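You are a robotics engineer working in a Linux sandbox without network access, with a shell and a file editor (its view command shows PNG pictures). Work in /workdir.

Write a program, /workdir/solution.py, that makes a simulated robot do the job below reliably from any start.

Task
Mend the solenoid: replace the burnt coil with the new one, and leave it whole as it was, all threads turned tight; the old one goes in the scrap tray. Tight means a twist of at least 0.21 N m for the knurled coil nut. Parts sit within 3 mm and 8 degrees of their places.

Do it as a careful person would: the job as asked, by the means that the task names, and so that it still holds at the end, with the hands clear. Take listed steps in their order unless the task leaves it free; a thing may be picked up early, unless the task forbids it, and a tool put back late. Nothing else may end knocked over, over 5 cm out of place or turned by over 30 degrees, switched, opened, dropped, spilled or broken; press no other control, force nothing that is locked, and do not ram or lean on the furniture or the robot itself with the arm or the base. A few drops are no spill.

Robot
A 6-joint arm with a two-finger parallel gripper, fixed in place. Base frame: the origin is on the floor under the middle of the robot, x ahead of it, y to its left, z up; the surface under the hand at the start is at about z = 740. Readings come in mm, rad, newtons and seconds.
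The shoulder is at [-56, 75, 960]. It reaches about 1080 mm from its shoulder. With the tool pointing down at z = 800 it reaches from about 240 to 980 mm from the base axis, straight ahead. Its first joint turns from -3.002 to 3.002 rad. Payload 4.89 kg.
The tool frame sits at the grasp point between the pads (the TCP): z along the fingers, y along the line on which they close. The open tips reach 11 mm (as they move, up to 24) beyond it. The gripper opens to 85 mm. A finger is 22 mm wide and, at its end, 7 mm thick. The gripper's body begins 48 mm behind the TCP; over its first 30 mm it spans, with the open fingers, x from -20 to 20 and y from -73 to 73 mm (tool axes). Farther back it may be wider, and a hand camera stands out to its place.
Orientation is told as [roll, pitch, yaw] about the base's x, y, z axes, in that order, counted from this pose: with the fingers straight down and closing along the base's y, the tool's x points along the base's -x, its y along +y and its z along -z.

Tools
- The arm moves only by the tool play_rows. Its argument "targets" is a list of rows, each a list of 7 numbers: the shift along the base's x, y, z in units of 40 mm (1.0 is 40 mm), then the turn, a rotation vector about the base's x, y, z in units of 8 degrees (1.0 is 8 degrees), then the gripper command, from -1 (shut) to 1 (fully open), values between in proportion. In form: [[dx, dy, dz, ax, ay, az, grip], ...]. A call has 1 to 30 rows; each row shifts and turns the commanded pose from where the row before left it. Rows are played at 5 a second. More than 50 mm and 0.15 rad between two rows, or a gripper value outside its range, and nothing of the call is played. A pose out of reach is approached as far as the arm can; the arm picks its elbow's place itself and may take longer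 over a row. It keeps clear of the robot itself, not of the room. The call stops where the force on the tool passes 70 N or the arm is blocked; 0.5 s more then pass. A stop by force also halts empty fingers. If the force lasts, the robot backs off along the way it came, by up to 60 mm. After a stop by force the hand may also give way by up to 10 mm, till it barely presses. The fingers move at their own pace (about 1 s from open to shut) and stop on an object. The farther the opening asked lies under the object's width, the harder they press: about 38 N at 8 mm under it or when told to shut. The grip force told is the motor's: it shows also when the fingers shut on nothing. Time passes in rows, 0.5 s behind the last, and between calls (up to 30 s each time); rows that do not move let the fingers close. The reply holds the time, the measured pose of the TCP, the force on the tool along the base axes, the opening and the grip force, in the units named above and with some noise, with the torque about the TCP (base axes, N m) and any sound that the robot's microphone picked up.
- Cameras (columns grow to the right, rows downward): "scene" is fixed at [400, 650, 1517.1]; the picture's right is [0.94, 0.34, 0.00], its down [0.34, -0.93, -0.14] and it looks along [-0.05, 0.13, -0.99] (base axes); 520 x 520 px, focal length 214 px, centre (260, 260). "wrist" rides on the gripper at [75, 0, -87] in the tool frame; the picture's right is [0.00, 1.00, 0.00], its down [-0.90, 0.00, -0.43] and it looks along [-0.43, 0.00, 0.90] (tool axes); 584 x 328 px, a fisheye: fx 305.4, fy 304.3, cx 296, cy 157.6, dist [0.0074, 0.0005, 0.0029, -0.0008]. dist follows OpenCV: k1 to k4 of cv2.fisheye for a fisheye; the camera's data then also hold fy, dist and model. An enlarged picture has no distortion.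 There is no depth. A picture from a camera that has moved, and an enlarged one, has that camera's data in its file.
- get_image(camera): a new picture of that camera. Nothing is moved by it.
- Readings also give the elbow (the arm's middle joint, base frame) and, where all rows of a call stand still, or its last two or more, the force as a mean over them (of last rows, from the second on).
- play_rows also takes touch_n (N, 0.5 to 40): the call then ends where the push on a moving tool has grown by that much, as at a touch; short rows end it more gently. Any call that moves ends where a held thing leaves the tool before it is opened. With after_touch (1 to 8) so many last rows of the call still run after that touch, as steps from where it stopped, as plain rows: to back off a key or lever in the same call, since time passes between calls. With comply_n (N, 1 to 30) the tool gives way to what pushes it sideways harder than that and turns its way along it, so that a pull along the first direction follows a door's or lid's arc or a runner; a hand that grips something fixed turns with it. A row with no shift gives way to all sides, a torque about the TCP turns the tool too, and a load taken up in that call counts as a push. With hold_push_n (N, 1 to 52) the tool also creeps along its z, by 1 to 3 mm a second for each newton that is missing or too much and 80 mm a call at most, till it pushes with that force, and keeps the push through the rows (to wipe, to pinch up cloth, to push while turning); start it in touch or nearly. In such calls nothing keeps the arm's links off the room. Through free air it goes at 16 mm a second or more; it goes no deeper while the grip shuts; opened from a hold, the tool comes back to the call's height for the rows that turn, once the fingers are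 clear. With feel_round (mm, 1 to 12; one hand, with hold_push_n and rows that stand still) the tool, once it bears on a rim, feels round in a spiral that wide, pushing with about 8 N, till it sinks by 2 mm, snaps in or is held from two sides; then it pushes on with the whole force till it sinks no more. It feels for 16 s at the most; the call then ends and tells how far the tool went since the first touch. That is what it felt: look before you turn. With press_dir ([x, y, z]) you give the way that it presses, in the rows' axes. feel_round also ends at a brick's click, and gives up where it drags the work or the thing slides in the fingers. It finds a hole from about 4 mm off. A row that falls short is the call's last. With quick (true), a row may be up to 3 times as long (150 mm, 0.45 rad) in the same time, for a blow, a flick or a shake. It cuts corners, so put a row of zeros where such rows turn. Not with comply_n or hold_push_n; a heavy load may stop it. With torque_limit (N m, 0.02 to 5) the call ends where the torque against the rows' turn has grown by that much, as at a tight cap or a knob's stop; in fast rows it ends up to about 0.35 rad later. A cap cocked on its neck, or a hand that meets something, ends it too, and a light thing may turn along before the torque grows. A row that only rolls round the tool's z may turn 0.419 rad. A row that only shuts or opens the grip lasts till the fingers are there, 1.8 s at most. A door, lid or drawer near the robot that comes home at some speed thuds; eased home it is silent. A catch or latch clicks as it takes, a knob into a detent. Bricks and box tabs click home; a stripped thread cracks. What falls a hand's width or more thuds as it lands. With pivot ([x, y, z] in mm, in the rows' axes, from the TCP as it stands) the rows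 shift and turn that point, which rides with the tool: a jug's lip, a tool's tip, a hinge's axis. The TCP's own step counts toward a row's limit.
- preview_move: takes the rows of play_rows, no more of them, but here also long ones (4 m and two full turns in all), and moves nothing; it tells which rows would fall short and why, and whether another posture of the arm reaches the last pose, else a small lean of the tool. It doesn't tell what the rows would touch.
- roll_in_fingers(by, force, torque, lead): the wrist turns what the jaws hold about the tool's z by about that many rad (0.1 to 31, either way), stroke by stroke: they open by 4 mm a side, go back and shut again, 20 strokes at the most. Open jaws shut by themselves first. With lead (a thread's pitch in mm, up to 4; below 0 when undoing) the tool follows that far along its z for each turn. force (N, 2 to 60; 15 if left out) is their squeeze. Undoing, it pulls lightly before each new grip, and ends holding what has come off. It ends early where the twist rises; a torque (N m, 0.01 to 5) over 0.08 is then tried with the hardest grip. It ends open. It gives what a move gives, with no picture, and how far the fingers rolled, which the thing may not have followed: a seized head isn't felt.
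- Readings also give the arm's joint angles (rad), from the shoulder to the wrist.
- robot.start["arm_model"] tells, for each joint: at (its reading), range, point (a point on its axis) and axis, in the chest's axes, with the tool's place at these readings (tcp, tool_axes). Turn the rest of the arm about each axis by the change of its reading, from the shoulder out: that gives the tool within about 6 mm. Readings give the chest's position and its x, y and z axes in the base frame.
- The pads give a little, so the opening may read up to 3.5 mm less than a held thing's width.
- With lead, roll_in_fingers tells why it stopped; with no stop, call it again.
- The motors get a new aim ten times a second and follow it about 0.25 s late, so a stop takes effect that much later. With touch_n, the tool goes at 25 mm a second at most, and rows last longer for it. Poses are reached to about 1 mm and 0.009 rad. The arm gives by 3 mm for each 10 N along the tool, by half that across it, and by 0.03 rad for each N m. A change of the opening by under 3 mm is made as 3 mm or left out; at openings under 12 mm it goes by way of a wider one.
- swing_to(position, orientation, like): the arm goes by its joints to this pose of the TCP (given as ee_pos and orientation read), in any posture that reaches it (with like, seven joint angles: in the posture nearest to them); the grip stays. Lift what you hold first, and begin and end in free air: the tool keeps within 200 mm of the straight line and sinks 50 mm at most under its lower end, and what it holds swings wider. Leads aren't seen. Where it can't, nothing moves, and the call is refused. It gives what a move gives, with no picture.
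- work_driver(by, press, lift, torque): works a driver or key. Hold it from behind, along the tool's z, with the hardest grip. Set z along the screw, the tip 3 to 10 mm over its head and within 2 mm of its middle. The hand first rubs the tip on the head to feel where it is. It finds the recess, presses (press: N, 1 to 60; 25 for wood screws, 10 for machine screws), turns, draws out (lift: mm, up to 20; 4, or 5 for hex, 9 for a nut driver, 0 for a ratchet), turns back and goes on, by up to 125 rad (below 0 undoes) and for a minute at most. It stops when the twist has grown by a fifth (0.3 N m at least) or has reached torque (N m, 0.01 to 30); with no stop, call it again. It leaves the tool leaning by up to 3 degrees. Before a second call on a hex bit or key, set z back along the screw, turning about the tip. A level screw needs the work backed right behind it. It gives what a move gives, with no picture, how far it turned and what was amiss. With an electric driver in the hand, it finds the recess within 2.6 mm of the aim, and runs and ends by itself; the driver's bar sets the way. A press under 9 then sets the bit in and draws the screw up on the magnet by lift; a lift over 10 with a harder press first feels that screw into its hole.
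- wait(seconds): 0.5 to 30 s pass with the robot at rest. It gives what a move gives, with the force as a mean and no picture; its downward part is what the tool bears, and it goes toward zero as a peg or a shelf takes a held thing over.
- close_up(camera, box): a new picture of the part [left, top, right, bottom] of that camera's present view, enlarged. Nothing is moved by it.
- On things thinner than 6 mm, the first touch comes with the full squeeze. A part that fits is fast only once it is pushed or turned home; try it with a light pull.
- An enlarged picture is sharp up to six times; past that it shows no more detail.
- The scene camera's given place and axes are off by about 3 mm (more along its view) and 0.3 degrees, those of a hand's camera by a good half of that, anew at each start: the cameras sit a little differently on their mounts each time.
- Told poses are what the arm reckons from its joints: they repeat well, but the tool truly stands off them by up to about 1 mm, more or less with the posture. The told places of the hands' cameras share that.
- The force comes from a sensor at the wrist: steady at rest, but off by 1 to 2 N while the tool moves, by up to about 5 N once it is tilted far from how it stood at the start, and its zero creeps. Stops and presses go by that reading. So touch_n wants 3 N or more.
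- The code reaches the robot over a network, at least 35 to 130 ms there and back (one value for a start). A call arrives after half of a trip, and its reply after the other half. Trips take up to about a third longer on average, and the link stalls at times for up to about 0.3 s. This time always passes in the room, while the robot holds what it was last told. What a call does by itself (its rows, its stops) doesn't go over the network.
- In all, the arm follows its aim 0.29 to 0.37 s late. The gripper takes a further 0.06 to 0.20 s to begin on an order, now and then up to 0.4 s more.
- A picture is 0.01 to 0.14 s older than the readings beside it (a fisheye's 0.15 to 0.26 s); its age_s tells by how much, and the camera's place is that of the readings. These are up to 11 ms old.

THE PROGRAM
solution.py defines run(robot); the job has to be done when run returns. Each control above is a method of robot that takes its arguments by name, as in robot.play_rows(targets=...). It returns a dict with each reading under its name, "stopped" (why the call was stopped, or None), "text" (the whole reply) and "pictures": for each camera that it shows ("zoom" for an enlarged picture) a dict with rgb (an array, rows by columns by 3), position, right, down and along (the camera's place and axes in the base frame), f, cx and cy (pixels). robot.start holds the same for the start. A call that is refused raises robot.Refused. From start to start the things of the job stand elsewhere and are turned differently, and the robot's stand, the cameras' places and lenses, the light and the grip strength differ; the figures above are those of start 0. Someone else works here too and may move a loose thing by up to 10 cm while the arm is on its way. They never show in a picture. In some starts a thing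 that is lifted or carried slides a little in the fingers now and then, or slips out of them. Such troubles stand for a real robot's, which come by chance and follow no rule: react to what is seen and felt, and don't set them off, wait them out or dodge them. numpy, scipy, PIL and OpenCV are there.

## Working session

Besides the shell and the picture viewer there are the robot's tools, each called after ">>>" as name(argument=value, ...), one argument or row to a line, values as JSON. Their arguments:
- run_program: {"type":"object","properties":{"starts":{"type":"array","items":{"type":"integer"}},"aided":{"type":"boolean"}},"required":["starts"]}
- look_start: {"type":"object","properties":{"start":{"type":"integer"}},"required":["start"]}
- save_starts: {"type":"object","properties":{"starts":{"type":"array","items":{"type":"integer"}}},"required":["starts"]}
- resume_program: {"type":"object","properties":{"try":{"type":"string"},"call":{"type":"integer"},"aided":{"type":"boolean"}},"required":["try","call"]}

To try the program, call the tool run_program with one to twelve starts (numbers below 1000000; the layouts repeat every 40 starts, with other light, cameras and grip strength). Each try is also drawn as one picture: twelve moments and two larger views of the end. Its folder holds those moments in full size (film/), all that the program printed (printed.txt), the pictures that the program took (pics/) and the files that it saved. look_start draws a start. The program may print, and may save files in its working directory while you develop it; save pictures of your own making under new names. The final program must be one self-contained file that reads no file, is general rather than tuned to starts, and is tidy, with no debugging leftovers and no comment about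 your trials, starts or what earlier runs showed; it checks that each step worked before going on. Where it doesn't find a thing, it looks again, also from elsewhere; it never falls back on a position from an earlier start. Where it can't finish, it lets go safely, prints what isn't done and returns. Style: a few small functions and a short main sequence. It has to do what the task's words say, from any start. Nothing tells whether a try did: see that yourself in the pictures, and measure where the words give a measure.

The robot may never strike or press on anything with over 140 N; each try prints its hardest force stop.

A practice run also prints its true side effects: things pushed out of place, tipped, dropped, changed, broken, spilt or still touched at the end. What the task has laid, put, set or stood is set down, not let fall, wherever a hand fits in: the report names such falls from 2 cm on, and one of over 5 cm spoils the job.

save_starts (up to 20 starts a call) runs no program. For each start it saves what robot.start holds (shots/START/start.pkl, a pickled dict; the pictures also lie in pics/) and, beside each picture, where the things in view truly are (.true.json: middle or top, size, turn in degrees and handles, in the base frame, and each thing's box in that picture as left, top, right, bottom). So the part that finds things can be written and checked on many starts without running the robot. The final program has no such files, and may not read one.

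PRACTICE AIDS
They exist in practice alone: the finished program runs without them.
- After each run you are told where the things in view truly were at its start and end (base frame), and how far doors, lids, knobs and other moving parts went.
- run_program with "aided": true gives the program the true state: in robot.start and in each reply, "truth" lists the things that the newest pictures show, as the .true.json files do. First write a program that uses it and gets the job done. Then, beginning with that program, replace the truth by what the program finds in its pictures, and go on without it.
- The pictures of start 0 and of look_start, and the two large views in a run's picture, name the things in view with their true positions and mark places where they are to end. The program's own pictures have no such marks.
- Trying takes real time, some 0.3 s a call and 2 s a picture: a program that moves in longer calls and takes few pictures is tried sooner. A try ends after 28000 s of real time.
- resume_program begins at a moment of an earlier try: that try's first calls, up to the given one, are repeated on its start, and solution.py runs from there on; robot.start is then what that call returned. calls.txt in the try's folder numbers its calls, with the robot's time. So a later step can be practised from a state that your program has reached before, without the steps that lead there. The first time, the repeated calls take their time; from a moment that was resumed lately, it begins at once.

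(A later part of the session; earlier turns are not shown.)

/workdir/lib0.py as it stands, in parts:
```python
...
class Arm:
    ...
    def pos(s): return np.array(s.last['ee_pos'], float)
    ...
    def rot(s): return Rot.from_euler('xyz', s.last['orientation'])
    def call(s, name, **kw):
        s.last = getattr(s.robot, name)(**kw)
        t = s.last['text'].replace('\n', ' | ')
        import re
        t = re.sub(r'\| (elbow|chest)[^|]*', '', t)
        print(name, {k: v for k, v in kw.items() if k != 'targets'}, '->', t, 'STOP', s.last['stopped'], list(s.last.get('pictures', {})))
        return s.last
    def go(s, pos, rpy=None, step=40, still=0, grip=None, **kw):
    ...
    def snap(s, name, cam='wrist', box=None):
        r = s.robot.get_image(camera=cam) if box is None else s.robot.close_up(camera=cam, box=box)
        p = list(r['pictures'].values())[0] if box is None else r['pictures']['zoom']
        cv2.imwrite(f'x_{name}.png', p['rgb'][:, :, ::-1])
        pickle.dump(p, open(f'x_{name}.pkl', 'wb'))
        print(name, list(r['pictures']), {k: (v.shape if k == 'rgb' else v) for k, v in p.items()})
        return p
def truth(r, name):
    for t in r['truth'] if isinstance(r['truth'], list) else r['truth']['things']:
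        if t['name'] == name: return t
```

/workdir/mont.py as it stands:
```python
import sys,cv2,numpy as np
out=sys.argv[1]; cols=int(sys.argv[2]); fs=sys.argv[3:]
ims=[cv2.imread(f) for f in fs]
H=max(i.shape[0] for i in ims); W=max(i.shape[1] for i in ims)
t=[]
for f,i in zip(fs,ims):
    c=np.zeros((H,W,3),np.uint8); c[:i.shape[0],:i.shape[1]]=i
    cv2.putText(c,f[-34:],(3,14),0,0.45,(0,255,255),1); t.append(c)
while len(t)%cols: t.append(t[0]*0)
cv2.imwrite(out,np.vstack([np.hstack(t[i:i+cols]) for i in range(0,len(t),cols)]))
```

```bash
cd /workdir; sed -i "s/(elbow|chest)/(elbow|chest|joint)/; s/^        print(name, list(r\['pictures'\]).*$//" lib0.py; cd runs/004_start0; grep -v "'position'" printed.txt | sed 's/| joint angles[^|]*//; s/| joints allow[^S]*//' | cut -c1-400 | head -16; python3 ../../mont.py ../../v/m1.png 3 x_c0z.png x_c1z.png x_c2z.png x_dz.png x_jz.png x_kz.png
```

```text
play_rows {} -> time_s: 126.6 | ee_pos: [537.8, 608.2, 885.6] | orientation: [-0.002, 0.002, 0.78] | force: [-0.6, -0.2, -0.8] | mean force: [-0.2, 0.08, -0.49] | ft_torque: [0.04, -0.09, -0.01] | gripper_width: 42.0 | grasp_force: 0.0 STOP None []
roll_in_fingers {'by': -12.56, 'lead': -1.75, 'torque': 1.0, 'force': 30} -> time_s: 194.9 | ee_pos: [536.8, 608.5, 890.3] | orientation: [-0.005, -0.01, 0.771] | force: [-0.5, -0.2, -0.5] | mean force: [-0.43, -0.36, -0.32] | ft_torque: [0.05, -0.09, 0.0] | gripper_width: 42.0 | grasp_force: 0.1 | fingers rolled: -12.566 | strokes: 6 STOP None []
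TRUTH {'name': 'knurled coil nut', 'centre': [537.0, 608.0, 869.0], 'size': [28.0, 28.0, 13.0], 'yaw': -47.0, 'tilt': 0, 'foot_top_z': [863.0, 876.0]}
roll_in_fingers {'by': -12.56, 'lead': -1.75, 'torque': 1.0, 'force': 30} -> time_s: 260.7 | ee_pos: [536.2, 608.3, 898.2] | orientation: [-0.019, -0.013, 1.343] | force: [0.2, -0.5, 0.0] | mean force: [-0.07, -0.38, -0.11] | ft_torque: [0.08, 0.02, 0.01] | gripper_width: 41.5 | grasp_force: 0.1 | fingers rolled: -9.983 | strokes: 6 STOP None []
TRUTH {'name': 'knurled coil nut', 'centre': [538.0, 608.0, 871.0], 'size': [28.0, 28.0, 13.0], 'yaw': 147.0, 'tilt': 0, 'foot_top_z': [864.0, 877.0]}
roll_in_fingers {'by': -12.56, 'lead': -1.75, 'torque': 1.0, 'force': 30} -> time_s: 297.9 | ee_pos: [536.6, 608.6, 902.4] | orientation: [-0.009, -0.023, 0.805] | force: [-0.2, -0.4, -0.2] | mean force: [-0.38, -0.34, -0.13] | ft_torque: [0.06, -0.04, 0.0] | gripper_width: 40.8 | grasp_force: 0.1 | fingers rolled: -2.321 | strokes: 4 | stopped: it turns too hard, or the strokes slip, at about 0.3
TRUTH {'name': 'knurled coil nut', 'centre': [537.0, 608.0, 871.0], 'size': [28.0, 28.0, 13.0], 'yaw': -90.0, 'tilt': 0, 'foot_top_z': [864.0, 877.0]}
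play_rows {} -> time_s: 299.3 | ee_pos: [536.7, 608.6, 927.0] | orientation: [0.0, -0.005, 0.784] | force: [0.0, -1.0, -0.8] | ft_torque: [0.13, -0.01, 0.0] | gripper_width: 0.0 | grasp_force: 23.2 STOP None []
TRUTH {'name': 'knurled coil nut', 'centre': [537.0, 608.0, 871.0], 'size': [28.0, 28.0, 13.0], 'yaw': -90.0, 'tilt': 0, 'foot_top_z': [864.0, 877.0]}
play_rows {} -> time_s: 300.9 | ee_pos: [445.2, 516.4, 927.4] | orientation: [0.0, -0.009, 0.784] | force: [0.0, -0.4, 0.2] | ft_torque: [0.06, 0.0, 0.0] | gripper_width: 0.0 | grasp_force: 24.0 STOP None []
play_rows {} -> time_s: 302.4 | ee_pos: [446.3, 516.2, 774.6] | orientation: [-0.002, -0.005, 0.783] | force: [-0.4, -0.5, 0.5] | ft_torque: [0.08, -0.07, 0.0] | gripper_width: 0.0 | grasp_force: 23.4 STOP None []
play_rows {'touch_n': 4} -> time_s: 304.2 | ee_pos: [445.6, 516.1, 763.4] | orientation: [-0.002, -0.005, 0.783] | force: [0.3, 0.0, 0.4] | ft_torque: [0.0, 0.02, 0.01] | gripper_width: 0.0 | grasp_force: 23.9 STOP stopped in row 7: the force on the tool changed by as much as was asked; the commanded pose now lies on the row's line, as far along as the tool got []
play_rows {} -> time_s: 306.3 | ee_pos: [445.8, 515.9, 763.8] | orientation: [-0.002, -0.005, 0.783] | force: [-0.2, -0.3, -0.4] | mean force: [-0.15, -0.3, -0.13] | ft_torque: [0.04, -0.03, 0.01] | gripper_width: 44.8 | grasp_force: 0.1 STOP None []
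TRUTH {'name': 'knurled coil nut', 'centre': [537.0, 608.0, 871.0], 'size': [28.0, 28.0, 13.0], 'yaw': -90.0, 'tilt': 0, 'foot_top_z': [864.0, 877.0]}
play_rows {} -> time_s: 307.4 | ee_pos: [445.1, 516.5, 819.8] | orientation: [-0.002, -0.007, 0.784] | force: [0.2, -1.0, -0.7] | ft_torque: [0.14, 0.03, 0.0] | gripper_width: 44.8 | grasp_force: 0.0 STOP None []
play_rows {} -> time_s: 308.8 | ee_pos: [445.3, 516.2, 920.2] | orientation: [-0.002, -0.007, 0.784] | force: [-0.5, -0.2, -0.2] | ft_torque: [0.02, -0.08, -0.01] | gripper_width: 59.5 | grasp_force: 0.1 STOP None []
```

View /workdir/v/m1.png

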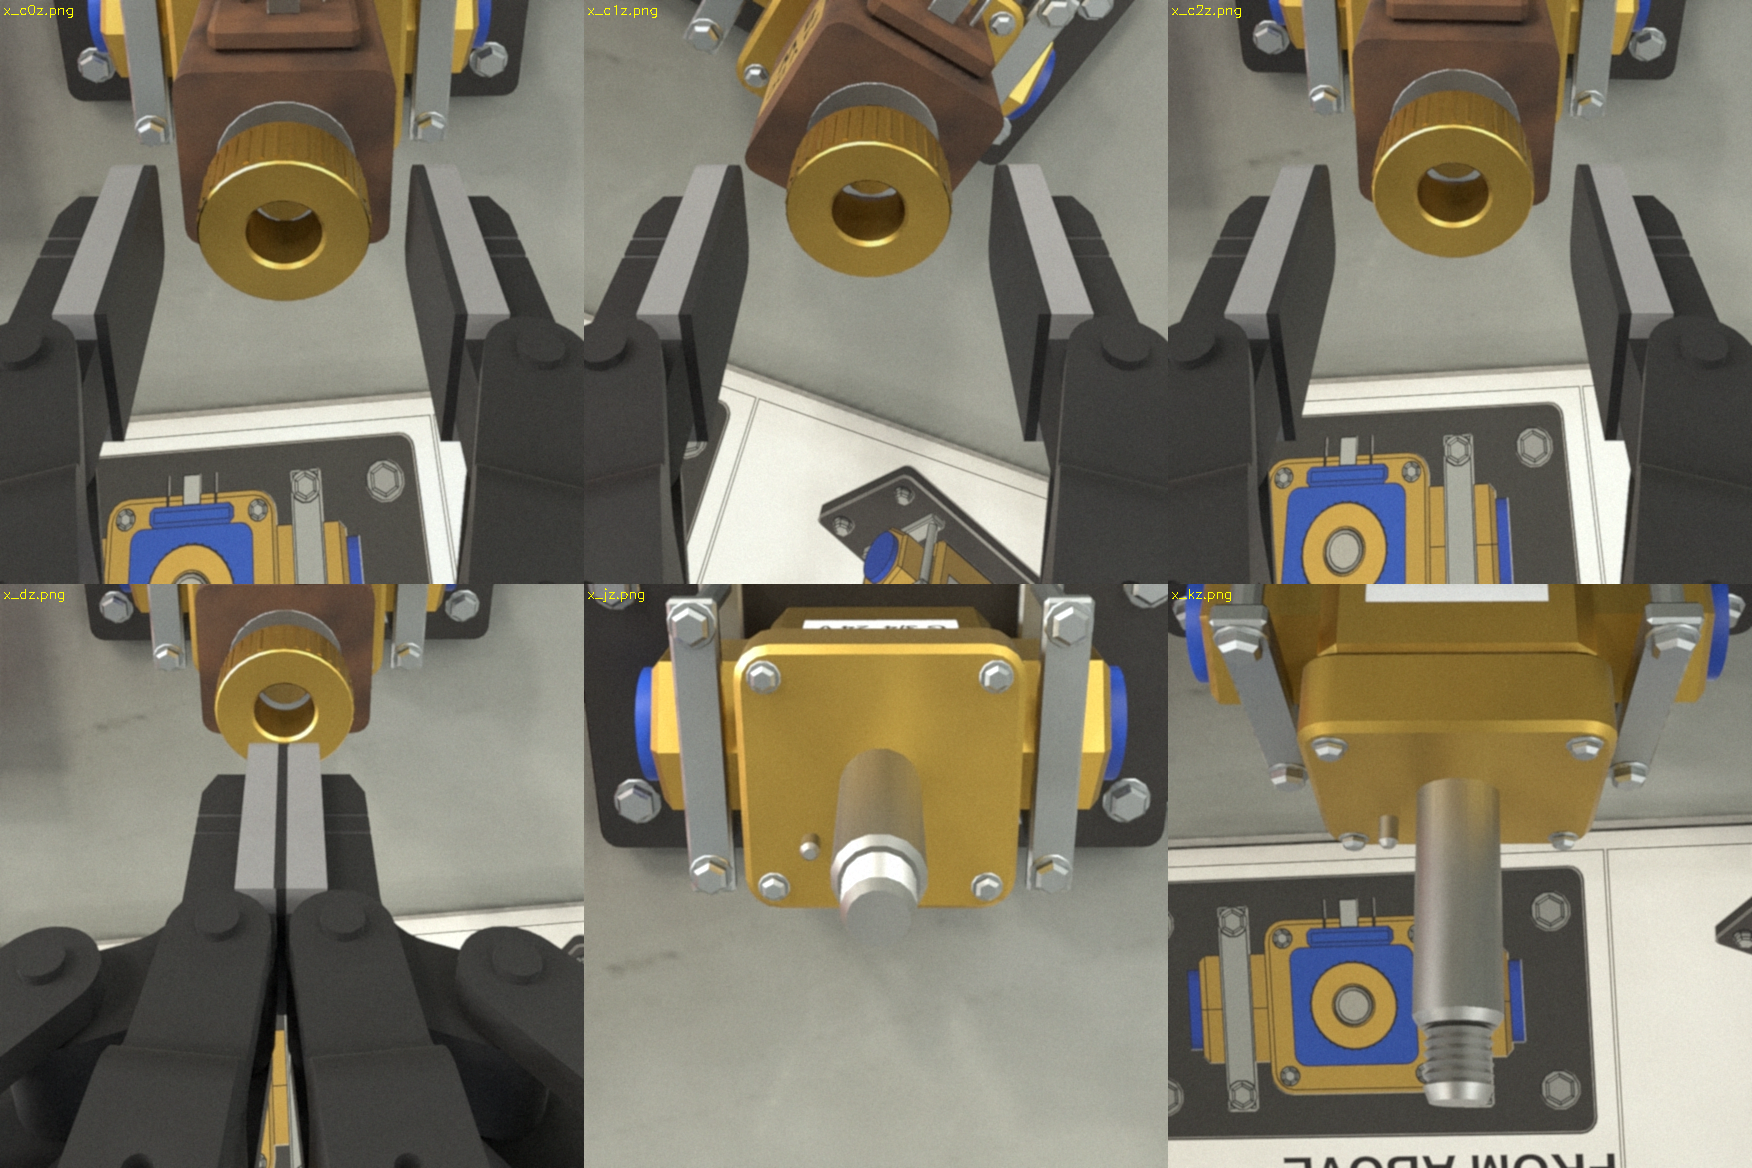

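```bash
cd /workdir; cat lib0.py > solution.py; cat >> solution.py <<'EOF'
def G(w): return w / 42.5 - 1
def T(a, name): print('TRUTH', truth(a.robot.get_image(camera='wrist'), name))
def rows(a, rs, tag='', **kw):
    r = a.last = a.robot.play_rows(targets=[[d[0]/40, d[1]/40, d[2]/40] + [np.degrees(x)/8 for x in d[3:6]] + [a.grip] for d in rs], **kw)
    print(tag, r['time_s'], r['ee_pos'], r['orientation'], r['force'], r['ft_torque'], r['gripper_width'], r['grasp_force'], r['stopped'], [k for k in r if k not in ('stopped','text','time_s','ee_pos','orientation','force','ft_torque','gripper_width','grasp_force','joint angles','elbow','chest position','chest axes','pictures',"joints allow a turn about the tool's z of")])
    return r
Z = [0]*6
def run(robot):
    a = Arm(robot)
    nut = np.array([537.4, 608.1, 860])
    y = np.radians(45)
    a.go(nut + [0, 0, 100], [0, 0, y], grip=G(45))
    for i in range(8): rows(a, [[0.25,0,0,0,0,0]], 'x+.25')
    for i in range(8): rows(a, [[-0.25,0,0,0,0,0]], 'x-.25')
    for i in range(6): rows(a, [[0,0,0,0.003,0,0]], 'r+.003')
    for i in range(6): rows(a, [[0,0,0,-0.003,0,0]], 'r-.003')
    for i in range(4):
        rows(a, [[0,0,10,0,0,0]], 'up'); rows(a, [[0,0,-10,0,0,0]], 'down')
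    for i in range(4): rows(a, [[0,0,0,0,0,0.4]]*2, 'yaw')
    for i in range(4): rows(a, [[0,0,0,0,0,-0.4]]*2, 'yaw')
    for i in range(6): rows(a, [[0,0,-2,0,0,0]]*3, 'z-6')
EOF
```

```text
(no output)
```

>>> run_program(
  starts=[0],
  aided=true,
)

```text
start 0: the program ran to its end; ended at 51 s after 51 calls; force stops 0; side effects: none; picture: runs/005_start0/film.png
truly, at the start (base frame, mm): new coil middle [278.0, 770.0, 762.0], turned 86.0 degrees; knurled coil nut middle [537.0, 608.0, 860.0], turned -45.0 degrees; burnt coil middle [532.0, 603.0, 832.0], turned -45.0 degrees; scrap tray top [700.0, 474.0, 744.0], turned -45.0 degrees
truly, at the end (base frame, mm): new coil middle [278.0, 770.0, 762.0], turned 86.0 degrees; knurled coil nut middle [537.0, 608.0, 860.0], turned -45.0 degrees; burnt coil middle [532.0, 603.0, 832.0], turned -45.0 degrees; scrap tray top [700.0, 474.0, 744.0], turned -45.0 degrees; scrap tray middle [700.0, 474.0, 755.0], turned -45.0 degrees; leaflet middle [690.0, 853.0, 873.0], turned -39.0 degrees
.6] [0.08, 0.02, -0.01] 45.2 0.0 None ['truth']
down 29.2 [537.1, 608.0, 959.6] [0.002, -0.002, 0.782] [0.1, 0.0, 0.1] [-0.01, 0.02, 0.0] 45.2 0.1 None ['truth']
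up 30.1 [536.8, 607.7, 969.1] [0.002, -0.002, 0.782] [-0.3, 0.0, -0.6] [0.0, -0.04, -0.01] 45.2 0.0 None ['truth']
down 31.0 [537.1, 607.9, 959.6] [0.002, -0.002, 0.782] [0.5, -0.2, 0.0] [0.03, 0.06, 0.0] 45.2 0.1 None ['truth']
up 31.9 [537.0, 607.9, 969.7] [0.002, -0.002, 0.782] [-0.2, 0.1, -0.1] [-0.01, -0.03, -0.02] 45.2 0.0 None ['truth']
down 32.8 [537.0, 608.0, 959.3] [0.002, -0.002, 0.782] [0.3, -0.4, 0.1] [0.05, 0.05, 0.0] 45.2 0.2 None ['truth']
up 33.7 [536.9, 607.9, 969.2] [0.002, -0.002, 0.782] [0.0, 0.0, -0.4] [0.0, -0.01, 0.0] 45.2 0.1 None ['truth']
down 34.5 [537.0, 608.1, 959.7] [0.002, -0.002, 0.782] [0.1, 0.1, -0.3] [-0.01, 0.0, 0.02] 45.2 0.0 None ['truth']
yaw 35.6 [537.0, 608.2, 959.8] [0.002, -0.003, 1.588] [-0.1, -0.3, -0.3] [0.04, -0.02, 0.0] 45.2 0.0 None ['truth']
yaw 36.7 [537.0, 608.2, 959.5] [0.003, -0.005, 2.388] [-0.1, -0.5, -0.4] [0.07, -0.02, 0.0] 45.2 0.0 None ['truth']
yaw 37.9 [537.2, 607.6, 959.4] [-0.002, -0.003, -3.094] [-0.2, -1.1, -0.3] [0.15, -0.04, 0.0] 45.2 0.0 None ['truth']
yaw 39.0 [536.5, 609.0, 959.4] [0.0, -0.003, -2.489] [0.2, -0.9, -0.3] [0.14, 0.02, 0.0] 45.2 0.1 None ['out of reach, approached as far as the arm can', 'truth']
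yaw 40.1 [536.5, 608.9, 959.4] [0.0, -0.004, 2.99] [0.1, -0.1, -0.4] [0.02, 0.01, -0.01] 45.2 0.1 None ['truth']
yaw 41.2 [536.5, 608.9, 959.7] [0.0, -0.002, 2.191] [0.0, -0.1, -0.2] [0.03, 0.0, -0.01] 45.2 0.0 None ['truth']
yaw 42.2 [536.5, 608.9, 959.7] [-0.002, -0.002, 1.393] [0.4, -0.1, -0.4] [0.01, 0.06, -0.01] 45.2 0.0 None ['truth']
yaw 43.3 [536.5, 609.0, 960.0] [0.005, -0.005, 0.59] [0.2, 0.0, -0.4] [0.02, 0.03, -0.01] 45.2 0.1 None ['truth']
z-6 44.6 [536.6, 608.9, 953.8] [0.005, -0.006, 0.591] [0.1, 0.2, -0.1] [-0.03, 0.01, 0.01] 45.2 0.0 None ['truth']
z-6 45.9 [536.7, 609.0, 947.4] [0.005, -0.006, 0.591] [0.0, -0.3, 0.2] [0.04, 0.0, 0.0] 45.2 0.0 None ['truth']
z-6 47.2 [536.5, 609.0, 941.7] [0.005, -0.006, 0.591] [0.1, -0.3, 0.0] [0.03, 0.01, 0.0] 45.2 0.2 None ['truth']
z-6 48.5 [536.5, 609.1, 935.5] [0.005, -0.006, 0.591] [0.0, 0.2, 0.2] [-0.03, 0.0, 0.01] 45.2 0.1 None ['truth']
z-6 49.8 [536.5, 609.1, 929.2] [0.005, -0.006, 0.591] [0.2, -0.4, 0.4] [0.06, 0.04, 0.0] 45.2 0.0 None ['truth']
z-6 51.0 [536.4, 609.2, 923.3] [0.005, -0.006, 0.591] [-0.2, -0.2, 0.2] [0.02, -0.03, 0.0] 45.2 0.0 None ['truth']
```

```bash
cd /workdir; cut -c1-100 runs/005_start0/printed.txt
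```

```text
play_rows {} -> time_s: 2.7 | ee_pos: [537.2, 607.9, 959.7] | orientation: [0.0, -0.003, 0.782] | fo
x+.25 3.5 [536.9, 608.1, 959.7] [0.002, -0.002, 0.782] [-0.5, 0.1, -0.1] [-0.02, -0.07, -0.02] 45.2 
x+.25 4.4 [536.9, 608.1, 959.7] [0.002, -0.002, 0.782] [-0.4, 0.2, 0.2] [-0.03, -0.06, -0.02] 45.2 0
x+.25 5.3 [536.9, 608.1, 959.7] [0.002, -0.002, 0.782] [-0.4, -0.4, -0.1] [0.05, -0.05, -0.02] 45.2 
x+.25 6.2 [538.3, 607.5, 959.8] [0.002, -0.002, 0.782] [-0.7, -0.2, 0.2] [0.03, -0.11, 0.0] 45.2 0.0
x+.25 7.1 [538.3, 607.5, 959.8] [0.002, -0.002, 0.782] [-0.7, 0.2, 0.2] [-0.04, -0.11, -0.01] 45.2 0
x+.25 8.0 [538.3, 607.5, 959.8] [0.002, -0.002, 0.782] [-0.5, -0.2, 0.0] [0.03, -0.07, 0.0] 45.2 0.1
x+.25 8.9 [538.3, 607.5, 959.8] [0.002, -0.002, 0.782] [-0.7, -0.1, 0.0] [0.01, -0.1, 0.0] 45.2 0.0 
x+.25 9.8 [538.3, 607.5, 959.8] [0.002, -0.002, 0.782] [-0.5, 0.3, 0.0] [-0.04, -0.07, 0.0] 45.2 0.1
x-.25 10.6 [538.3, 607.5, 959.8] [0.002, -0.002, 0.782] [-0.5, 0.3, -0.1] [-0.05, -0.08, 0.0] 45.2 0
x-.25 11.5 [538.3, 607.5, 959.8] [0.002, -0.002, 0.782] [-0.2, -0.4, -0.1] [0.06, -0.03, -0.01] 45.2
x-.25 12.4 [538.3, 607.5, 959.8] [0.002, -0.002, 0.782] [-0.6, -0.3, 0.0] [0.03, -0.09, 0.0] 45.2 0.
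x-.25 13.3 [538.3, 607.5, 959.8] [0.002, -0.002, 0.782] [-0.6, -0.3, 0.3] [0.03, -0.09, 0.0] 45.2 0.
x-.25 14.2 [538.3, 607.5, 959.8] [0.002, -0.002, 0.782] [-0.5, -0.2, 0.3] [0.03, -0.08, 0.0] 45.2 0.
x-.25 15.1 [538.3, 607.5, 959.8] [0.002, -0.002, 0.782] [-0.6, 0.0, 0.4] [0.0, -0.09, 0.0] 45.2 0.1 
x-.25 15.9 [537.3, 607.9, 959.7] [0.002, -0.002, 0.782] [-0.1, -0.7, 0.2] [0.1, 0.0, -0.01] 45.2 0.1
x-.25 16.8 [537.3, 607.8, 959.6] [0.002, -0.002, 0.782] [0.4, -0.4, 0.2] [0.06, 0.06, -0.01] 45.2 0.
r+.003 17.7 [537.3, 607.9, 959.7] [0.002, -0.002, 0.782] [0.1, -0.3, 0.1] [0.05, 0.02, -0.01] 45.2 0
r+.003 18.6 [537.3, 607.9, 959.7] [0.002, -0.002, 0.782] [-0.2, -0.2, 0.2] [0.03, -0.02, -0.01] 45.2
r+.003 19.5 [537.3, 607.7, 959.7] [0.009, -0.005, 0.782] [0.0, -0.6, 0.3] [0.09, 0.01, 0.0] 45.2 0.0
r+.003 20.4 [537.3, 607.8, 959.7] [0.009, -0.005, 0.782] [-0.2, -0.1, 0.1] [0.02, -0.03, 0.0] 45.2 0
r+.003 21.3 [537.3, 607.8, 959.7] [0.009, -0.005, 0.782] [0.2, -0.5, -0.1] [0.07, 0.03, 0.0] 45.2 0.
r+.003 22.1 [537.3, 607.6, 959.6] [0.014, -0.018, 0.782] [0.0, -0.5, 0.0] [0.07, 0.0, 0.0] 45.2 0.0 
r-.003 23.0 [537.2, 607.6, 959.7] [0.014, -0.018, 0.782] [0.6, -0.7, 0.2] [0.09, 0.09, 0.01] 45.2 0.
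r-.003 23.9 [537.2, 607.8, 959.9] [0.008, -0.005, 0.782] [0.0, 0.0, -0.1] [-0.01, 0.0, 0.0] 45.2 0.0
r-.003 24.8 [537.2, 607.8, 959.7] [0.008, -0.005, 0.782] [0.0, -0.8, 0.1] [0.11, -0.01, 0.0] 45.2 0.
r-.003 25.7 [537.2, 607.8, 959.8] [0.008, -0.005, 0.782] [0.0, -0.3, -0.4] [0.04, 0.0, 0.0] 45.2 0.1
r-.003 26.6 [537.2, 607.9, 959.8] [0.002, -0.002, 0.782] [-0.4, -0.3, -0.4] [0.03, -0.05, -0.01] 45.
r-.003 27.5 [537.2, 607.9, 959.8] [0.002, -0.002, 0.782] [-0.2, 0.2, 0.1] [-0.03, -0.03, -0.01] 45.2
up 28.4 [537.2, 607.9, 969.8] [0.002, -0.002, 0.782] [0.2, -0.5, -0.6] [0.08, 0.02, -0.01] 45.2 0.0 
down 29.2 [537.1, 608.0, 959.6] [0.002, -0.002, 0.782] [0.1, 0.0, 0.1] [-0.01, 0.02, 0.0] 45.2 0.1 N
up 30.1 [536.8, 607.7, 969.1] [0.002, -0.002, 0.782] [-0.3, 0.0, -0.6] [0.0, -0.04, -0.01] 45.2 0.0 
down 31.0 [537.1, 607.9, 959.6] [0.002, -0.002, 0.782] [0.5, -0.2, 0.0] [0.03, 0.06, 0.0] 45.2 0.1 N
up 31.9 [537.0, 607.9, 969.7] [0.002, -0.002, 0.782] [-0.2, 0.1, -0.1] [-0.01, -0.03, -0.02] 45.2 0.
down 32.8 [537.0, 608.0, 959.3] [0.002, -0.002, 0.782] [0.3, -0.4, 0.1] [0.05, 0.05, 0.0] 45.2 0.2 N
up 33.7 [536.9, 607.9, 969.2] [0.002, -0.002, 0.782] [0.0, 0.0, -0.4] [0.0, -0.01, 0.0] 45.2 0.1 Non
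down 34.5 [537.0, 608.1, 959.7] [0.002, -0.002, 0.782] [0.1, 0.1, -0.3] [-0.01, 0.0, 0.02] 45.2 0.0 
yaw 35.6 [537.0, 608.2, 959.8] [0.002, -0.003, 1.588] [-0.1, -0.3, -0.3] [0.04, -0.02, 0.0] 45.2 0.0
yaw 36.7 [537.0, 608.2, 959.5] [0.003, -0.005, 2.388] [-0.1, -0.5, -0.4] [0.07, -0.02, 0.0] 45.2 0.0
yaw 37.9 [537.2, 607.6, 959.4] [-0.002, -0.003, -3.094] [-0.2, -1.1, -0.3] [0.15, -0.04, 0.0] 45.2 0
yaw 39.0 [536.5, 609.0, 959.4] [0.0, -0.003, -2.489] [0.2, -0.9, -0.3] [0.14, 0.02, 0.0] 45.2 0.1 No
yaw 40.1 [536.5, 608.9, 959.4] [0.0, -0.004, 2.99] [0.1, -0.1, -0.4] [0.02, 0.01, -0.01] 45.2 0.1 No
yaw 41.2 [536.5, 608.9, 959.7] [0.0, -0.002, 2.191] [0.0, -0.1, -0.2] [0.03, 0.0, -0.01] 45.2 0.0 No
yaw 42.2 [536.5, 608.9, 959.7] [-0.002, -0.002, 1.393] [0.4, -0.1, -0.4] [0.01, 0.06, -0.01] 45.2 0.
yaw 43.3 [536.5, 609.0, 960.0] [0.005, -0.005, 0.59] [0.2, 0.0, -0.4] [0.02, 0.03, -0.01] 45.2 0.1 N
z-6 44.6 [536.6, 608.9, 953.8] [0.005, -0.006, 0.591] [0.1, 0.2, -0.1] [-0.03, 0.01, 0.01] 45.2 0.0 
z-6 45.9 [536.7, 609.0, 947.4] [0.005, -0.006, 0.591] [0.0, -0.3, 0.2] [0.04, 0.0, 0.0] 45.2 0.0 Non
z-6 47.2 [536.5, 609.0, 941.7] [0.005, -0.006, 0.591] [0.1, -0.3, 0.0] [0.03, 0.01, 0.0] 45.2 0.2 No
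z-6 48.5 [536.5, 609.1, 935.5] [0.005, -0.006, 0.591] [0.0, 0.2, 0.2] [-0.03, 0.0, 0.01] 45.2 0.1 No
z-6 49.8 [536.5, 609.1, 929.2] [0.005, -0.006, 0.591] [0.2, -0.4, 0.4] [0.06, 0.04, 0.0] 45.2 0.0 No
z-6 51.0 [536.4, 609.2, 923.3] [0.005, -0.006, 0.591] [-0.2, -0.2, 0.2] [0.02, -0.03, 0.0] 45.2 0.0 
```

```bash
cd /workdir; cat > lib1.py <<'EOF'
def G(w): return w / 42.5 - 1
def T(a, name):
    t = truth(a.robot.get_image(camera='wrist'), name); print('TRUTH', t); return t
def rows(a, rs, tag='', **kw):
    r = a.last = a.robot.play_rows(targets=[[d[0]/40, d[1]/40, d[2]/40] + [np.degrees(x)/8 for x in d[3:6]] + [a.grip] for d in rs], **kw)
    print(tag, r['time_s'], r['ee_pos'], r['orientation'], r['force'], r['ft_torque'], r['gripper_width'], r['grasp_force'], r['stopped'], {k: r[k] for k in r if k not in ('truth','stopped','text','time_s','ee_pos','orientation','force','ft_torque','gripper_width','grasp_force','joint angles','elbow','chest position','chest axes','pictures',"joints allow a turn about the tool's z of")})
    return r
Z = [0]*6
def mv(a, pos, yaw=None, step=40, tag='mv', still=0, **kw):
    d = np.array(pos, float) - a.pos
    o = a.last['orientation']
    dy = 0 if yaw is None else yaw - ((o[2] - np.pi/4 + np.pi) % (2*np.pi) - np.pi + np.pi/4)
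    lev = (Rot.from_euler('z', o[2]) * a.rot.inv()).as_rotvec()
    n = int(max(1, np.ceil(np.linalg.norm(d) / step), np.ceil(abs(dy) / 0.14)))
    rs = [list(d / n) + [0, 0, dy / n] for _ in range(n)] + [Z] * still
    if np.linalg.norm(lev) > 0.006: rs = [[0, 0, 0] + list(lev)] + rs
    while rs:
        r = rows(a, rs[:30], tag, **kw); rs = rs[30:]
    return r
def grip(a, w):
    a.grip = G(w); return rows(a, [Z]*3, f'grip{w}')
EOF
cat lib0.py lib1.py > solution.py; cat >> solution.py <<'EOF'
def run(robot):
    a = Arm(robot)
    nut = np.array([537.4, 608.1, 860])
    y = np.radians(45); u = np.array([np.cos(y), np.sin(y), 0]); v = np.array([-u[1], u[0], 0])
    a.grip = G(40)
    mv(a, nut + [0, 0, 60], y - 2.2)
    z = 880
    mv(a, [*nut[:2], z], step=20)
    for i in range(12):
        grip(a, 0)
        if i == 0:
            for k in range(8): rows(a, [[0,0,0,0,0,0.025], Z, Z], 'break')
            rows(a, [[0,0,0.04,0,0,0.14]]*30, 'undo')
        else:
            rows(a, [[0,0,0.041,0,0,0.147]]*30, 'undo')
        z += 1.23
        T(a, 'knurled coil nut')
        if i >= 5:
            z0 = a.pos[2]
            r = rows(a, [[0,0,1.5,0,0,0]]*2+[Z,Z], 'pull')
            if r['force'][2] > -4: break
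            rows(a, [[0,0,-3,0,0,0]], 'back')
        grip(a, 38)
        rows(a, [[0,0,0,0,0,-0.4]]*11, 'ret')
        mv(a, [*nut[:2], z])
    rows(a, [[0,0,2,0,0,0]]*10, 'lift', touch_n=10)
    T(a, 'knurled coil nut')
    a.snap('dz', box=[196, 128, 396, 328])
EOF
```

```text
(no output)
```

>>> run_program(
  starts=[0],
  aided=true,
)

```text
start 0: the program ran to its end; ended at 97 s after 47 calls; force stops 0; side effects: sv nut is still touched; picture: runs/006_start0/film.png
truly, at the start (base frame, mm): new coil middle [278.0, 770.0, 762.0], turned 86.0 degrees; knurled coil nut middle [537.0, 608.0, 860.0], turned -45.0 degrees; burnt coil middle [532.0, 603.0, 832.0], turned -45.0 degrees; scrap tray top [700.0, 474.0, 744.0], turned -45.0 degrees
truly, at the end (base frame, mm): new coil middle [278.0, 770.0, 762.0], turned 86.0 degrees; knurled coil nut middle [537.0, 608.0, 868.0], turned 33.0 degrees; burnt coil middle [532.0, 603.0, 832.0], turned -45.0 degrees; scrap tray top [700.0, 474.0, 744.0], turned -45.0 degrees; scrap tray middle [700.0, 474.0, 755.0], turned -45.0 degrees; leaflet middle [690.0, 853.0, 873.0], turned -39.0 degrees
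.4 [536.3, 608.3, 884.8] [-0.002, -0.004, 3.014] [-3.6, -0.4, 2.1] [0.17, -0.04, -0.03] 28.0 37.8 None {}
TRUTH {'name': 'knurled coil nut', 'centre': [537.0, 608.0, 865.0], 'size': [28.0, 28.0, 13.0], 'yaw': -113.0, 'tilt': 0, 'foot_top_z': [859.0, 872.0]}
grip38 67.5 [536.2, 608.3, 884.9] [-0.002, -0.004, 3.016] [0.3, -0.8, -0.4] [0.12, 0.04, -0.01] 37.5 0.0 None {'mean force': [0.12, -0.72, -0.35]}
ret 70.4 [537.5, 608.1, 883.6] [0.002, -0.002, -1.393] [0.2, -0.2, -0.6] [0.03, 0.03, -0.01] 37.5 0.0 None {}
mv 71.3 [537.5, 607.9, 884.9] [0.002, -0.002, -1.391] [0.1, -0.4, -0.3] [0.06, 0.03, -0.01] 37.5 0.1 None {}
grip0 73.2 [536.8, 607.8, 885.0] [0.0, -0.002, -1.391] [-2.2, -1.5, -0.2] [0.1, 0.1, -0.02] 28.0 37.3 None {'mean force': [-1.54, -0.93, -0.16]}
undo 79.9 [536.3, 608.2, 886.0] [-0.004, -0.002, 3.023] [-2.5, 1.3, 2.9] [-0.04, 0.2, -0.03] 28.0 37.8 None {}
TRUTH {'name': 'knurled coil nut', 'centre': [537.0, 608.0, 867.0], 'size': [28.0, 28.0, 13.0], 'yaw': 140.0, 'tilt': 0, 'foot_top_z': [860.0, 873.0]}
grip38 81.8 [536.3, 608.3, 886.1] [-0.003, -0.003, 3.027] [0.3, -0.4, -0.4] [0.07, 0.04, 0.0] 38.0 0.1 None {'mean force': [0.01, -0.37, -0.41]}
ret 84.7 [537.4, 607.9, 884.8] [0.0, -0.001, -1.386] [0.2, -0.4, -0.5] [0.06, 0.02, -0.02] 38.0 0.0 None {}
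mv 85.6 [537.4, 608.0, 886.0] [0.0, -0.002, -1.384] [0.2, -0.6, -0.4] [0.07, 0.02, -0.02] 38.0 0.1 None {}
grip0 87.5 [537.1, 607.7, 886.0] [-0.002, -0.002, -1.384] [-2.0, -1.2, 0.6] [0.06, 0.14, -0.03] 27.5 37.6 None {'mean force': [-1.59, -1.16, -0.09]}
undo 94.2 [536.2, 608.2, 887.3] [-0.002, -0.003, 3.032] [-3.4, 1.6, 2.2] [-0.05, 0.14, -0.05] 27.5 37.2 None {}
TRUTH {'name': 'knurled coil nut', 'centre': [537.0, 608.0, 868.0], 'size': [28.0, 28.0, 13.0], 'yaw': 33.0, 'tilt': 0, 'foot_top_z': [861.0, 874.0]}
pull 95.7 [536.2, 608.2, 887.3] [0.0, -0.002, 3.032] [-2.3, 2.9, -3.5] [-0.05, 0.1, -0.03] 27.5 37.7 None {'mean force': [-2.42, 2.93, -3.14]}
lift 97.2 [536.2, 608.2, 887.3] [0.0, -0.004, 3.035] [-0.3, 0.3, -0.5] [0.04, -0.01, 0.02] 27.5 37.7 stopped in row 5: the force on the tool changed by as much as was asked; the commanded pose now lies on the row's line, as far along as the tool got {'stopped in row 5': "the force on the tool changed by as much as was asked; the commanded pose now lies on the row's line, as far along as the tool got"}
TRUTH {'name': 'knurled coil nut', 'centre': [537.0, 608.0, 868.0], 'size': [28.0, 28.0, 13.0], 'yaw': 33.0, 'tilt': 0, 'foot_top_z': [861.0, 874.0]}
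```

```bash
cd /workdir; sed "s/'name': 'knurled coil nut', //; s/'size': [^]]*], //" runs/006_start0/printed.txt | cut -c1-160
```

```text
mv 2.9 [537.9, 608.3, 919.1] [-0.002, -0.002, -1.414] [-0.3, 0.0, -0.1] [-0.01, -0.05, -0.01] 40.5 0.0 None {}
mv 4.0 [536.8, 608.1, 880.3] [0.0, 0.0, -1.41] [0.1, 0.2, 0.3] [-0.03, 0.02, 0.0] 40.5 0.1 None {}
grip0 5.9 [536.8, 608.1, 880.5] [0.0, 0.0, -1.419] [-0.3, 0.0, 0.5] [-0.06, 0.25, 0.01] 27.5 37.9 None {'mean force': [-0.08, -0.2, 0.87]}
break 7.1 [536.8, 608.1, 880.5] [0.0, 0.0, -1.393] [-3.5, -2.1, 0.7] [0.06, -0.09, -0.03] 27.5 37.5 None {'mean force': [-3.05, -2.03, 0.75]}
break 8.4 [536.8, 608.1, 880.5] [0.0, -0.001, -1.367] [-3.4, -1.7, 0.5] [-0.01, -0.07, -0.02] 27.5 37.9 None {'mean force': [-3.27, -1.71, 0.66]}
break 9.7 [536.8, 608.1, 880.5] [0.0, -0.002, -1.342] [-3.7, -2.0, 0.3] [0.03, -0.1, -0.03] 27.5 38.0 None {'mean force': [-3.37, -2.06, 0.81]}
break 11.0 [536.8, 608.1, 880.5] [0.0, -0.002, -1.316] [-3.3, -2.1, 0.5] [0.05, -0.05, -0.03] 27.5 37.2 None {'mean force': [-3.17, -2.17, 0.74]}
break 12.3 [536.8, 608.1, 880.5] [0.0, -0.002, -1.291] [-3.4, -2.2, 0.5] [0.06, -0.06, -0.03] 27.5 37.8 None {'mean force': [-3.26, -1.9, 0.66]}
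break 13.6 [536.8, 608.1, 880.5] [-0.001, -0.002, -1.265] [-3.2, -2.0, 1.2] [0.02, -0.02, -0.02] 27.5 37.5 None {'mean force': [-3.01, -1.91, 0.7]}
break 14.8 [536.8, 608.1, 880.5] [-0.002, -0.001, -1.245] [-3.2, -2.2, 0.9] [0.07, -0.01, -0.02] 27.5 37.6 None {'mean force': [-3.12, -2.04, 0.81]}
break 16.1 [536.9, 608.1, 880.5] [-0.002, -0.002, -1.22] [-2.9, -1.9, 0.5] [0.01, 0.03, -0.03] 27.5 38.0 None {'mean force': [-3.14, -2.08, 0.57]}
undo 22.8 [536.4, 608.4, 881.7] [-0.002, -0.002, 2.988] [-2.8, 1.2, 3.2] [-0.06, 0.16, -0.04] 27.5 37.7 None {}
TRUTH {'centre': [537.0, 608.0, 862.0], 'yaw': -152.0, 'tilt': 0, 'foot_top_z': [855.0, 868.0]}
grip38 25.0 [536.4, 608.4, 881.7] [-0.001, -0.002, 2.99] [-0.1, -0.4, -0.2] [0.06, -0.02, 0.0] 38.0 0.1 None {'mean force': [-0.06, -0.3, -0.14]}
ret 27.9 [537.3, 607.7, 879.9] [-0.002, 0.0, -1.421] [-0.2, 0.1, 0.0] [-0.02, -0.05, -0.01] 38.0 0.1 None {}
mv 28.7 [537.4, 607.9, 881.4] [-0.002, 0.0, -1.419] [-0.2, -0.5, -0.3] [0.08, -0.04, 0.0] 38.0 0.0 None {}
grip0 30.4 [536.9, 607.9, 881.4] [-0.004, 0.0, -1.417] [-3.5, -2.2, -0.2] [0.08, 0.02, 0.01] 28.0 37.0 None {'mean force': [-2.23, -1.24, -0.12]}
undo 37.3 [536.3, 608.3, 882.7] [-0.002, -0.004, 2.995] [-3.2, -2.1, 2.6] [-0.04, 0.03, -0.04] 28.0 38.2 None {}
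TRUTH {'centre': [537.0, 608.0, 863.0], 'yaw': 100.0, 'tilt': 0, 'foot_top_z': [856.0, 869.0]}
grip38 38.9 [537.2, 608.7, 881.8] [-0.002, -0.003, 2.988] [-0.1, -0.5, 0.1] [0.06, -0.02, -0.01] 37.5 0.1 None {'mean force': [-0.58, -0.57, 0.39]}
ret 41.8 [537.2, 608.7, 882.1] [0.0, 0.0, -1.412] [0.1, -0.2, -0.6] [0.03, 0.01, 0.0] 37.5 0.1 None {}
mv 42.7 [537.6, 607.8, 882.3] [0.0, 0.0, -1.41] [-0.2, -0.4, -0.7] [0.06, -0.03, -0.01] 37.5 0.0 None {}
grip0 44.4 [537.0, 608.0, 882.0] [-0.001, 0.0, -1.41] [-2.4, -1.7, -0.2] [0.14, 0.09, 0.01] 28.0 38.0 None {'mean force': [-1.96, -1.07, -0.24]}
undo 51.1 [536.1, 608.4, 883.5] [-0.002, -0.003, 3.007] [-3.4, 1.0, 1.4] [-0.1, 0.12, -0.05] 28.0 38.2 None {}
TRUTH {'centre': [537.0, 608.0, 864.0], 'yaw': -6.0, 'tilt': 0, 'foot_top_z': [858.0, 871.0]}
grip38 53.0 [536.0, 608.4, 883.6] [0.0, -0.004, 3.011] [0.1, -0.1, -0.3] [0.01, 0.01, -0.02] 38.0 0.1 None {'mean force': [-0.07, -0.3, -0.28]}
ret 55.9 [537.8, 608.0, 882.3] [0.0, 0.002, -1.4] [0.1, -0.1, 0.1] [0.01, 0.01, -0.01] 38.0 0.1 None {}
mv 56.8 [537.5, 608.1, 883.5] [0.0, 0.002, -1.4] [-0.6, -0.2, -0.3] [0.03, -0.09, -0.01] 38.0 0.1 None {}
grip0 58.7 [536.9, 607.8, 883.7] [-0.002, 0.002, -1.4] [-2.8, -1.1, 0.1] [0.0, 0.04, 0.0] 28.0 37.7 None {'mean force': [-2.18, -0.76, 0.06]}
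undo 65.4 [536.3, 608.3, 884.8] [-0.002, -0.004, 3.014] [-3.6, -0.4, 2.1] [0.17, -0.04, -0.03] 28.0 37.8 None {}
TRUTH {'centre': [537.0, 608.0, 865.0], 'yaw': -113.0, 'tilt': 0, 'foot_top_z': [859.0, 872.0]}
grip38 67.5 [536.2, 608.3, 884.9] [-0.002, -0.004, 3.016] [0.3, -0.8, -0.4] [0.12, 0.04, -0.01] 37.5 0.0 None {'mean force': [0.12, -0.72, -0.35]}
ret 70.4 [537.5, 608.1, 883.6] [0.002, -0.002, -1.393] [0.2, -0.2, -0.6] [0.03, 0.03, -0.01] 37.5 0.0 None {}
mv 71.3 [537.5, 607.9, 884.9] [0.002, -0.002, -1.391] [0.1, -0.4, -0.3] [0.06, 0.03, -0.01] 37.5 0.1 None {}
grip0 73.2 [536.8, 607.8, 885.0] [0.0, -0.002, -1.391] [-2.2, -1.5, -0.2] [0.1, 0.1, -0.02] 28.0 37.3 None {'mean force': [-1.54, -0.93, -0.16]}
undo 79.9 [536.3, 608.2, 886.0] [-0.004, -0.002, 3.023] [-2.5, 1.3, 2.9] [-0.04, 0.2, -0.03] 28.0 37.8 None {}
TRUTH {'centre': [537.0, 608.0, 867.0], 'yaw': 140.0, 'tilt': 0, 'foot_top_z': [860.0, 873.0]}
grip38 81.8 [536.3, 608.3, 886.1] [-0.003, -0.003, 3.027] [0.3, -0.4, -0.4] [0.07, 0.04, 0.0] 38.0 0.1 None {'mean force': [0.01, -0.37, -0.41]}
ret 84.7 [537.4, 607.9, 884.8] [0.0, -0.001, -1.386] [0.2, -0.4, -0.5] [0.06, 0.02, -0.02] 38.0 0.0 None {}
mv 85.6 [537.4, 608.0, 886.0] [0.0, -0.002, -1.384] [0.2, -0.6, -0.4] [0.07, 0.02, -0.02] 38.0 0.1 None {}
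grip0 87.5 [537.1, 607.7, 886.0] [-0.002, -0.002, -1.384] [-2.0, -1.2, 0.6] [0.06, 0.14, -0.03] 27.5 37.6 None {'mean force': [-1.59, -1.16, -0.09]}
undo 94.2 [536.2, 608.2, 887.3] [-0.002, -0.003, 3.032] [-3.4, 1.6, 2.2] [-0.05, 0.14, -0.05] 27.5 37.2 None {}
TRUTH {'centre': [537.0, 608.0, 868.0], 'yaw': 33.0, 'tilt': 0, 'foot_top_z': [861.0, 874.0]}
pull 95.7 [536.2, 608.2, 887.3] [0.0, -0.002, 3.032] [-2.3, 2.9, -3.5] [-0.05, 0.1, -0.03] 27.5 37.7 None {'mean force': [-2.42, 2.93, -3.14]}
lift 97.2 [536.2, 608.2, 887.3] [0.0, -0.004, 3.035] [-0.3, 0.3, -0.5] [0.04, -0.01, 0.02] 27.5 37.7 stopped in row 5: the force on the tool changed by as much 
TRUTH {'centre': [537.0, 608.0, 868.0], 'yaw': 33.0, 'tilt': 0, 'foot_top_z': [861.0, 874.0]}
```

```bash
cd /workdir; cat lib0.py lib1.py > solution.py; cat >> solution.py <<'EOF'
def run(robot):
    a = Arm(robot)
    nut = np.array([537.4, 608.1, 860])
    y = np.radians(45); u = np.array([np.cos(y), np.sin(y), 0]); v = np.array([-u[1], u[0], 0])
    z = 887.3
    for i in range(6):
        grip(a, 38)
        rows(a, [[0,0,0,0,0,-0.4]]*11, 'ret')
        mv(a, [*nut[:2], z])
        grip(a, 0)
        rows(a, [[0,0,0.041,0,0,0.147]]*30, 'undo')
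        z += 1.23
        T(a, 'knurled coil nut')
        r = rows(a, [[0,0,2,0,0,0]]*8, 'lift', touch_n=8)
        if not r['stopped']: break
    T(a, 'knurled coil nut')
    mv(a, [*nut[:2], 915], y)
    a.snap('dz', box=[196, 128, 396, 328])
    p = nut - 130 * u
    mv(a, [*p[:2], 915]); mv(a, [*p[:2], 778])
    mv(a, [*p[:2], 755], step=3, touch_n=4)
    grip(a, 45); tn = T(a, 'knurled coil nut')
    mv(a, [*p[:2], 795]); a.snap('ez', box=[216, 80, 376, 240])
    a.grip = G(60); mv(a, [*p[:2], 910])
    mv(a, [*nut[:2], 910], y); a.snap('fz', box=[216, 80, 376, 240])
    mv(a, [*nut[:2], 850], step=15)
    grip(a, 0); a.snap('g')
    mv(a, [*nut[:2], 915], step=5, touch_n=25); a.snap('h'); T(a, 'burnt coil')
    mv(a, [700, 474, 915]); mv(a, [700, 474, 800])
    mv(a, [700, 474, 770], step=3, touch_n=4)
    grip(a, 60);  T(a, 'burnt coil')
    mv(a, [700, 474, 920]); a.snap('i')
    cy = np.radians(86); ty = cy + np.pi/2
    c = np.array([278, 770, 762]) + 7.5 * np.array([np.cos(ty), np.sin(ty), 0])
    mv(a, [*c[:2], 920], ty); mv(a, [*c[:2], 830]); a.snap('jz', box=[216, 80, 376, 240])
    mv(a, [*c[:2], 780], step=15); grip(a, 0)
    mv(a, [*c[:2], 915]); a.snap('k'); a.snap('kz', box=[176, 88, 416, 328]); T(a, 'new coil')
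    mv(a, [*nut[:2], 915], y); a.snap('l'); a.snap('lz', box=[176, 88, 416, 328]); T(a, 'new coil')
    for k in range(7):
        r = rows(a, [[0,0,-2.5,0,0,0]]*4, 'ins', touch_n=8)
        if r['stopped']: break
    T(a, 'new coil')
    grip(a, 60); T(a, 'new coil')
    mv(a, [*nut[:2], 915], step=15); a.snap('mz', box=[216, 80, 376, 240])
    a.grip = G(45)
    mv(a, [*tn['centre'][:2], 915]); mv(a, [*tn['centre'][:2], 790]);  mv(a, [*tn['centre'][:2], 766], step=8)
    grip(a, 0)
    mv(a, [*tn['centre'][:2], 905]); a.snap('nz', box=[196, 128, 396, 328])
    mv(a, [*nut[:2], 905], y + 2.2); a.snap('oz', box=[196, 128, 396, 328]); T(a, 'knurled coil nut')
    r = rows(a, [[0,0,-1.5,0,0,0]]*16, 'on', touch_n=5); T(a, 'knurled coil nut')
EOF
```

```text
(no output)
```

>>> resume_program(
  try="006_start0",
  call=47,
  aided=true,
)

```text
start 0: the program ran to its end; ended at 214 s after 80 calls; force stops 0; side effects: sv nut is still touched; picture: runs/007_start0/film.png
truly, at the start (base frame, mm): new coil middle [278.0, 770.0, 762.0], turned 86.0 degrees; knurled coil nut middle [537.0, 608.0, 860.0], turned -45.0 degrees; burnt coil middle [532.0, 603.0, 832.0], turned -45.0 degrees; scrap tray top [700.0, 474.0, 744.0], turned -45.0 degrees
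truly, at the end (base frame, mm): new coil middle [276.0, 857.0, 760.0], turned -79.0 degrees; knurled coil nut middle [537.0, 608.0, 871.0], turned 62.0 degrees; burnt coil middle [695.0, 468.0, 766.0], turned -45.0 degrees; scrap tray top [700.0, 474.0, 744.0], turned -45.0 degrees; scrap tray middle [700.0, 474.0, 755.0], turned -45.0 degrees; leaflet middle [690.0, 853.0, 873.0], turned -39.0 degrees
, 0.3, -0.3] [-0.04, -0.06, 0.0] 0.0 27.2 None {}
ins 194.4 [538.3, 608.4, 888.4] [-0.004, -0.007, 0.789] [-1.7, -0.8, 5.0] [-0.02, -0.08, -0.01] 0.0 27.0 None {}
ins 195.6 [538.3, 608.4, 888.4] [-0.003, -0.007, 0.787] [-0.5, -0.2, 0.9] [0.08, -0.13, 0.0] 0.0 27.9 stopped in row 4: the force on the tool changed by as much as was asked; the commanded pose now lies on the row's line, as far along as the tool got {'stopped in row 4': "the force on the tool changed by as much as was asked; the commanded pose now lies on the row's line, as far along as the tool got"}
TRUTH {'name': 'new coil', 'centre': [276.0, 857.0, 760.0], 'size': [40.0, 53.0, 44.0], 'yaw': -79.0, 'tilt': 90, 'foot_top_z': [740.0, 780.0]}
grip60 197.8 [538.3, 608.3, 888.4] [-0.003, -0.007, 0.787] [-0.8, 0.0, -0.1] [0.01, -0.13, 0.0] 60.0 0.1 None {'mean force': [-0.62, 0.02, 0.16]}
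TRUTH {'name': 'new coil', 'centre': [276.0, 857.0, 760.0], 'size': [40.0, 53.0, 44.0], 'yaw': -79.0, 'tilt': 90, 'foot_top_z': [740.0, 780.0]}
mv 199.1 [537.1, 607.7, 914.8] [0.0, 0.0, 0.787] [-0.6, -0.5, -0.3] [0.07, -0.09, -0.02] 60.0 0.0 None {}
mv 200.4 [475.1, 541.9, 915.0] [0.0, -0.002, 0.787] [-0.1, -0.4, 0.1] [0.07, 0.0, 0.0] 45.2 0.2 None {}
mv 201.9 [475.2, 542.2, 790.4] [0.0, 0.002, 0.789] [-0.5, -0.1, -0.3] [0.03, -0.08, 0.0] 45.2 0.1 None {}
mv 203.4 [474.9, 542.2, 766.3] [0.0, 0.002, 0.789] [-0.3, 0.2, 0.2] [-0.02, -0.05, 0.0] 45.2 0.0 None {}
grip0 205.3 [474.9, 542.2, 766.4] [0.0, 0.002, 0.787] [-0.5, 0.0, 0.4] [-0.02, -0.1, -0.01] 28.0 37.9 None {'mean force': [-0.58, -0.07, 0.33]}
mv 206.8 [475.3, 541.1, 904.6] [0.0, 0.002, 0.789] [-0.4, -0.1, -0.4] [0.01, -0.07, -0.01] 28.0 38.0 None {}
mv 210.8 [537.5, 609.0, 904.5] [-0.005, -0.002, 2.981] [-1.1, -0.3, -0.5] [0.05, -0.17, -0.01] 28.0 37.7 None {}
TRUTH {'name': 'knurled coil nut', 'centre': [539.0, 609.0, 885.0], 'size': [28.0, 28.0, 13.0], 'yaw': 61.0, 'tilt': 0, 'foot_top_z': [878.0, 892.0]}
on 213.5 [537.0, 608.3, 890.8] [-0.004, -0.003, 2.979] [-0.7, -2.0, -2.2] [0.02, 0.04, -0.02] 28.0 37.5 stopped in row 10: the force on the tool changed by as much as was asked; the commanded pose now lies on the row's line, as far along as the tool got {'stopped in row 10': "the force on the tool changed by as much as was asked; the commanded pose now lies on the row's line, as far along as the tool got"}
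TRUTH {'name': 'knurled coil nut', 'centre': [537.0, 608.0, 871.0], 'size': [28.0, 28.0, 13.0], 'yaw': 62.0, 'tilt': 0, 'foot_top_z': [864.0, 877.0]}
```

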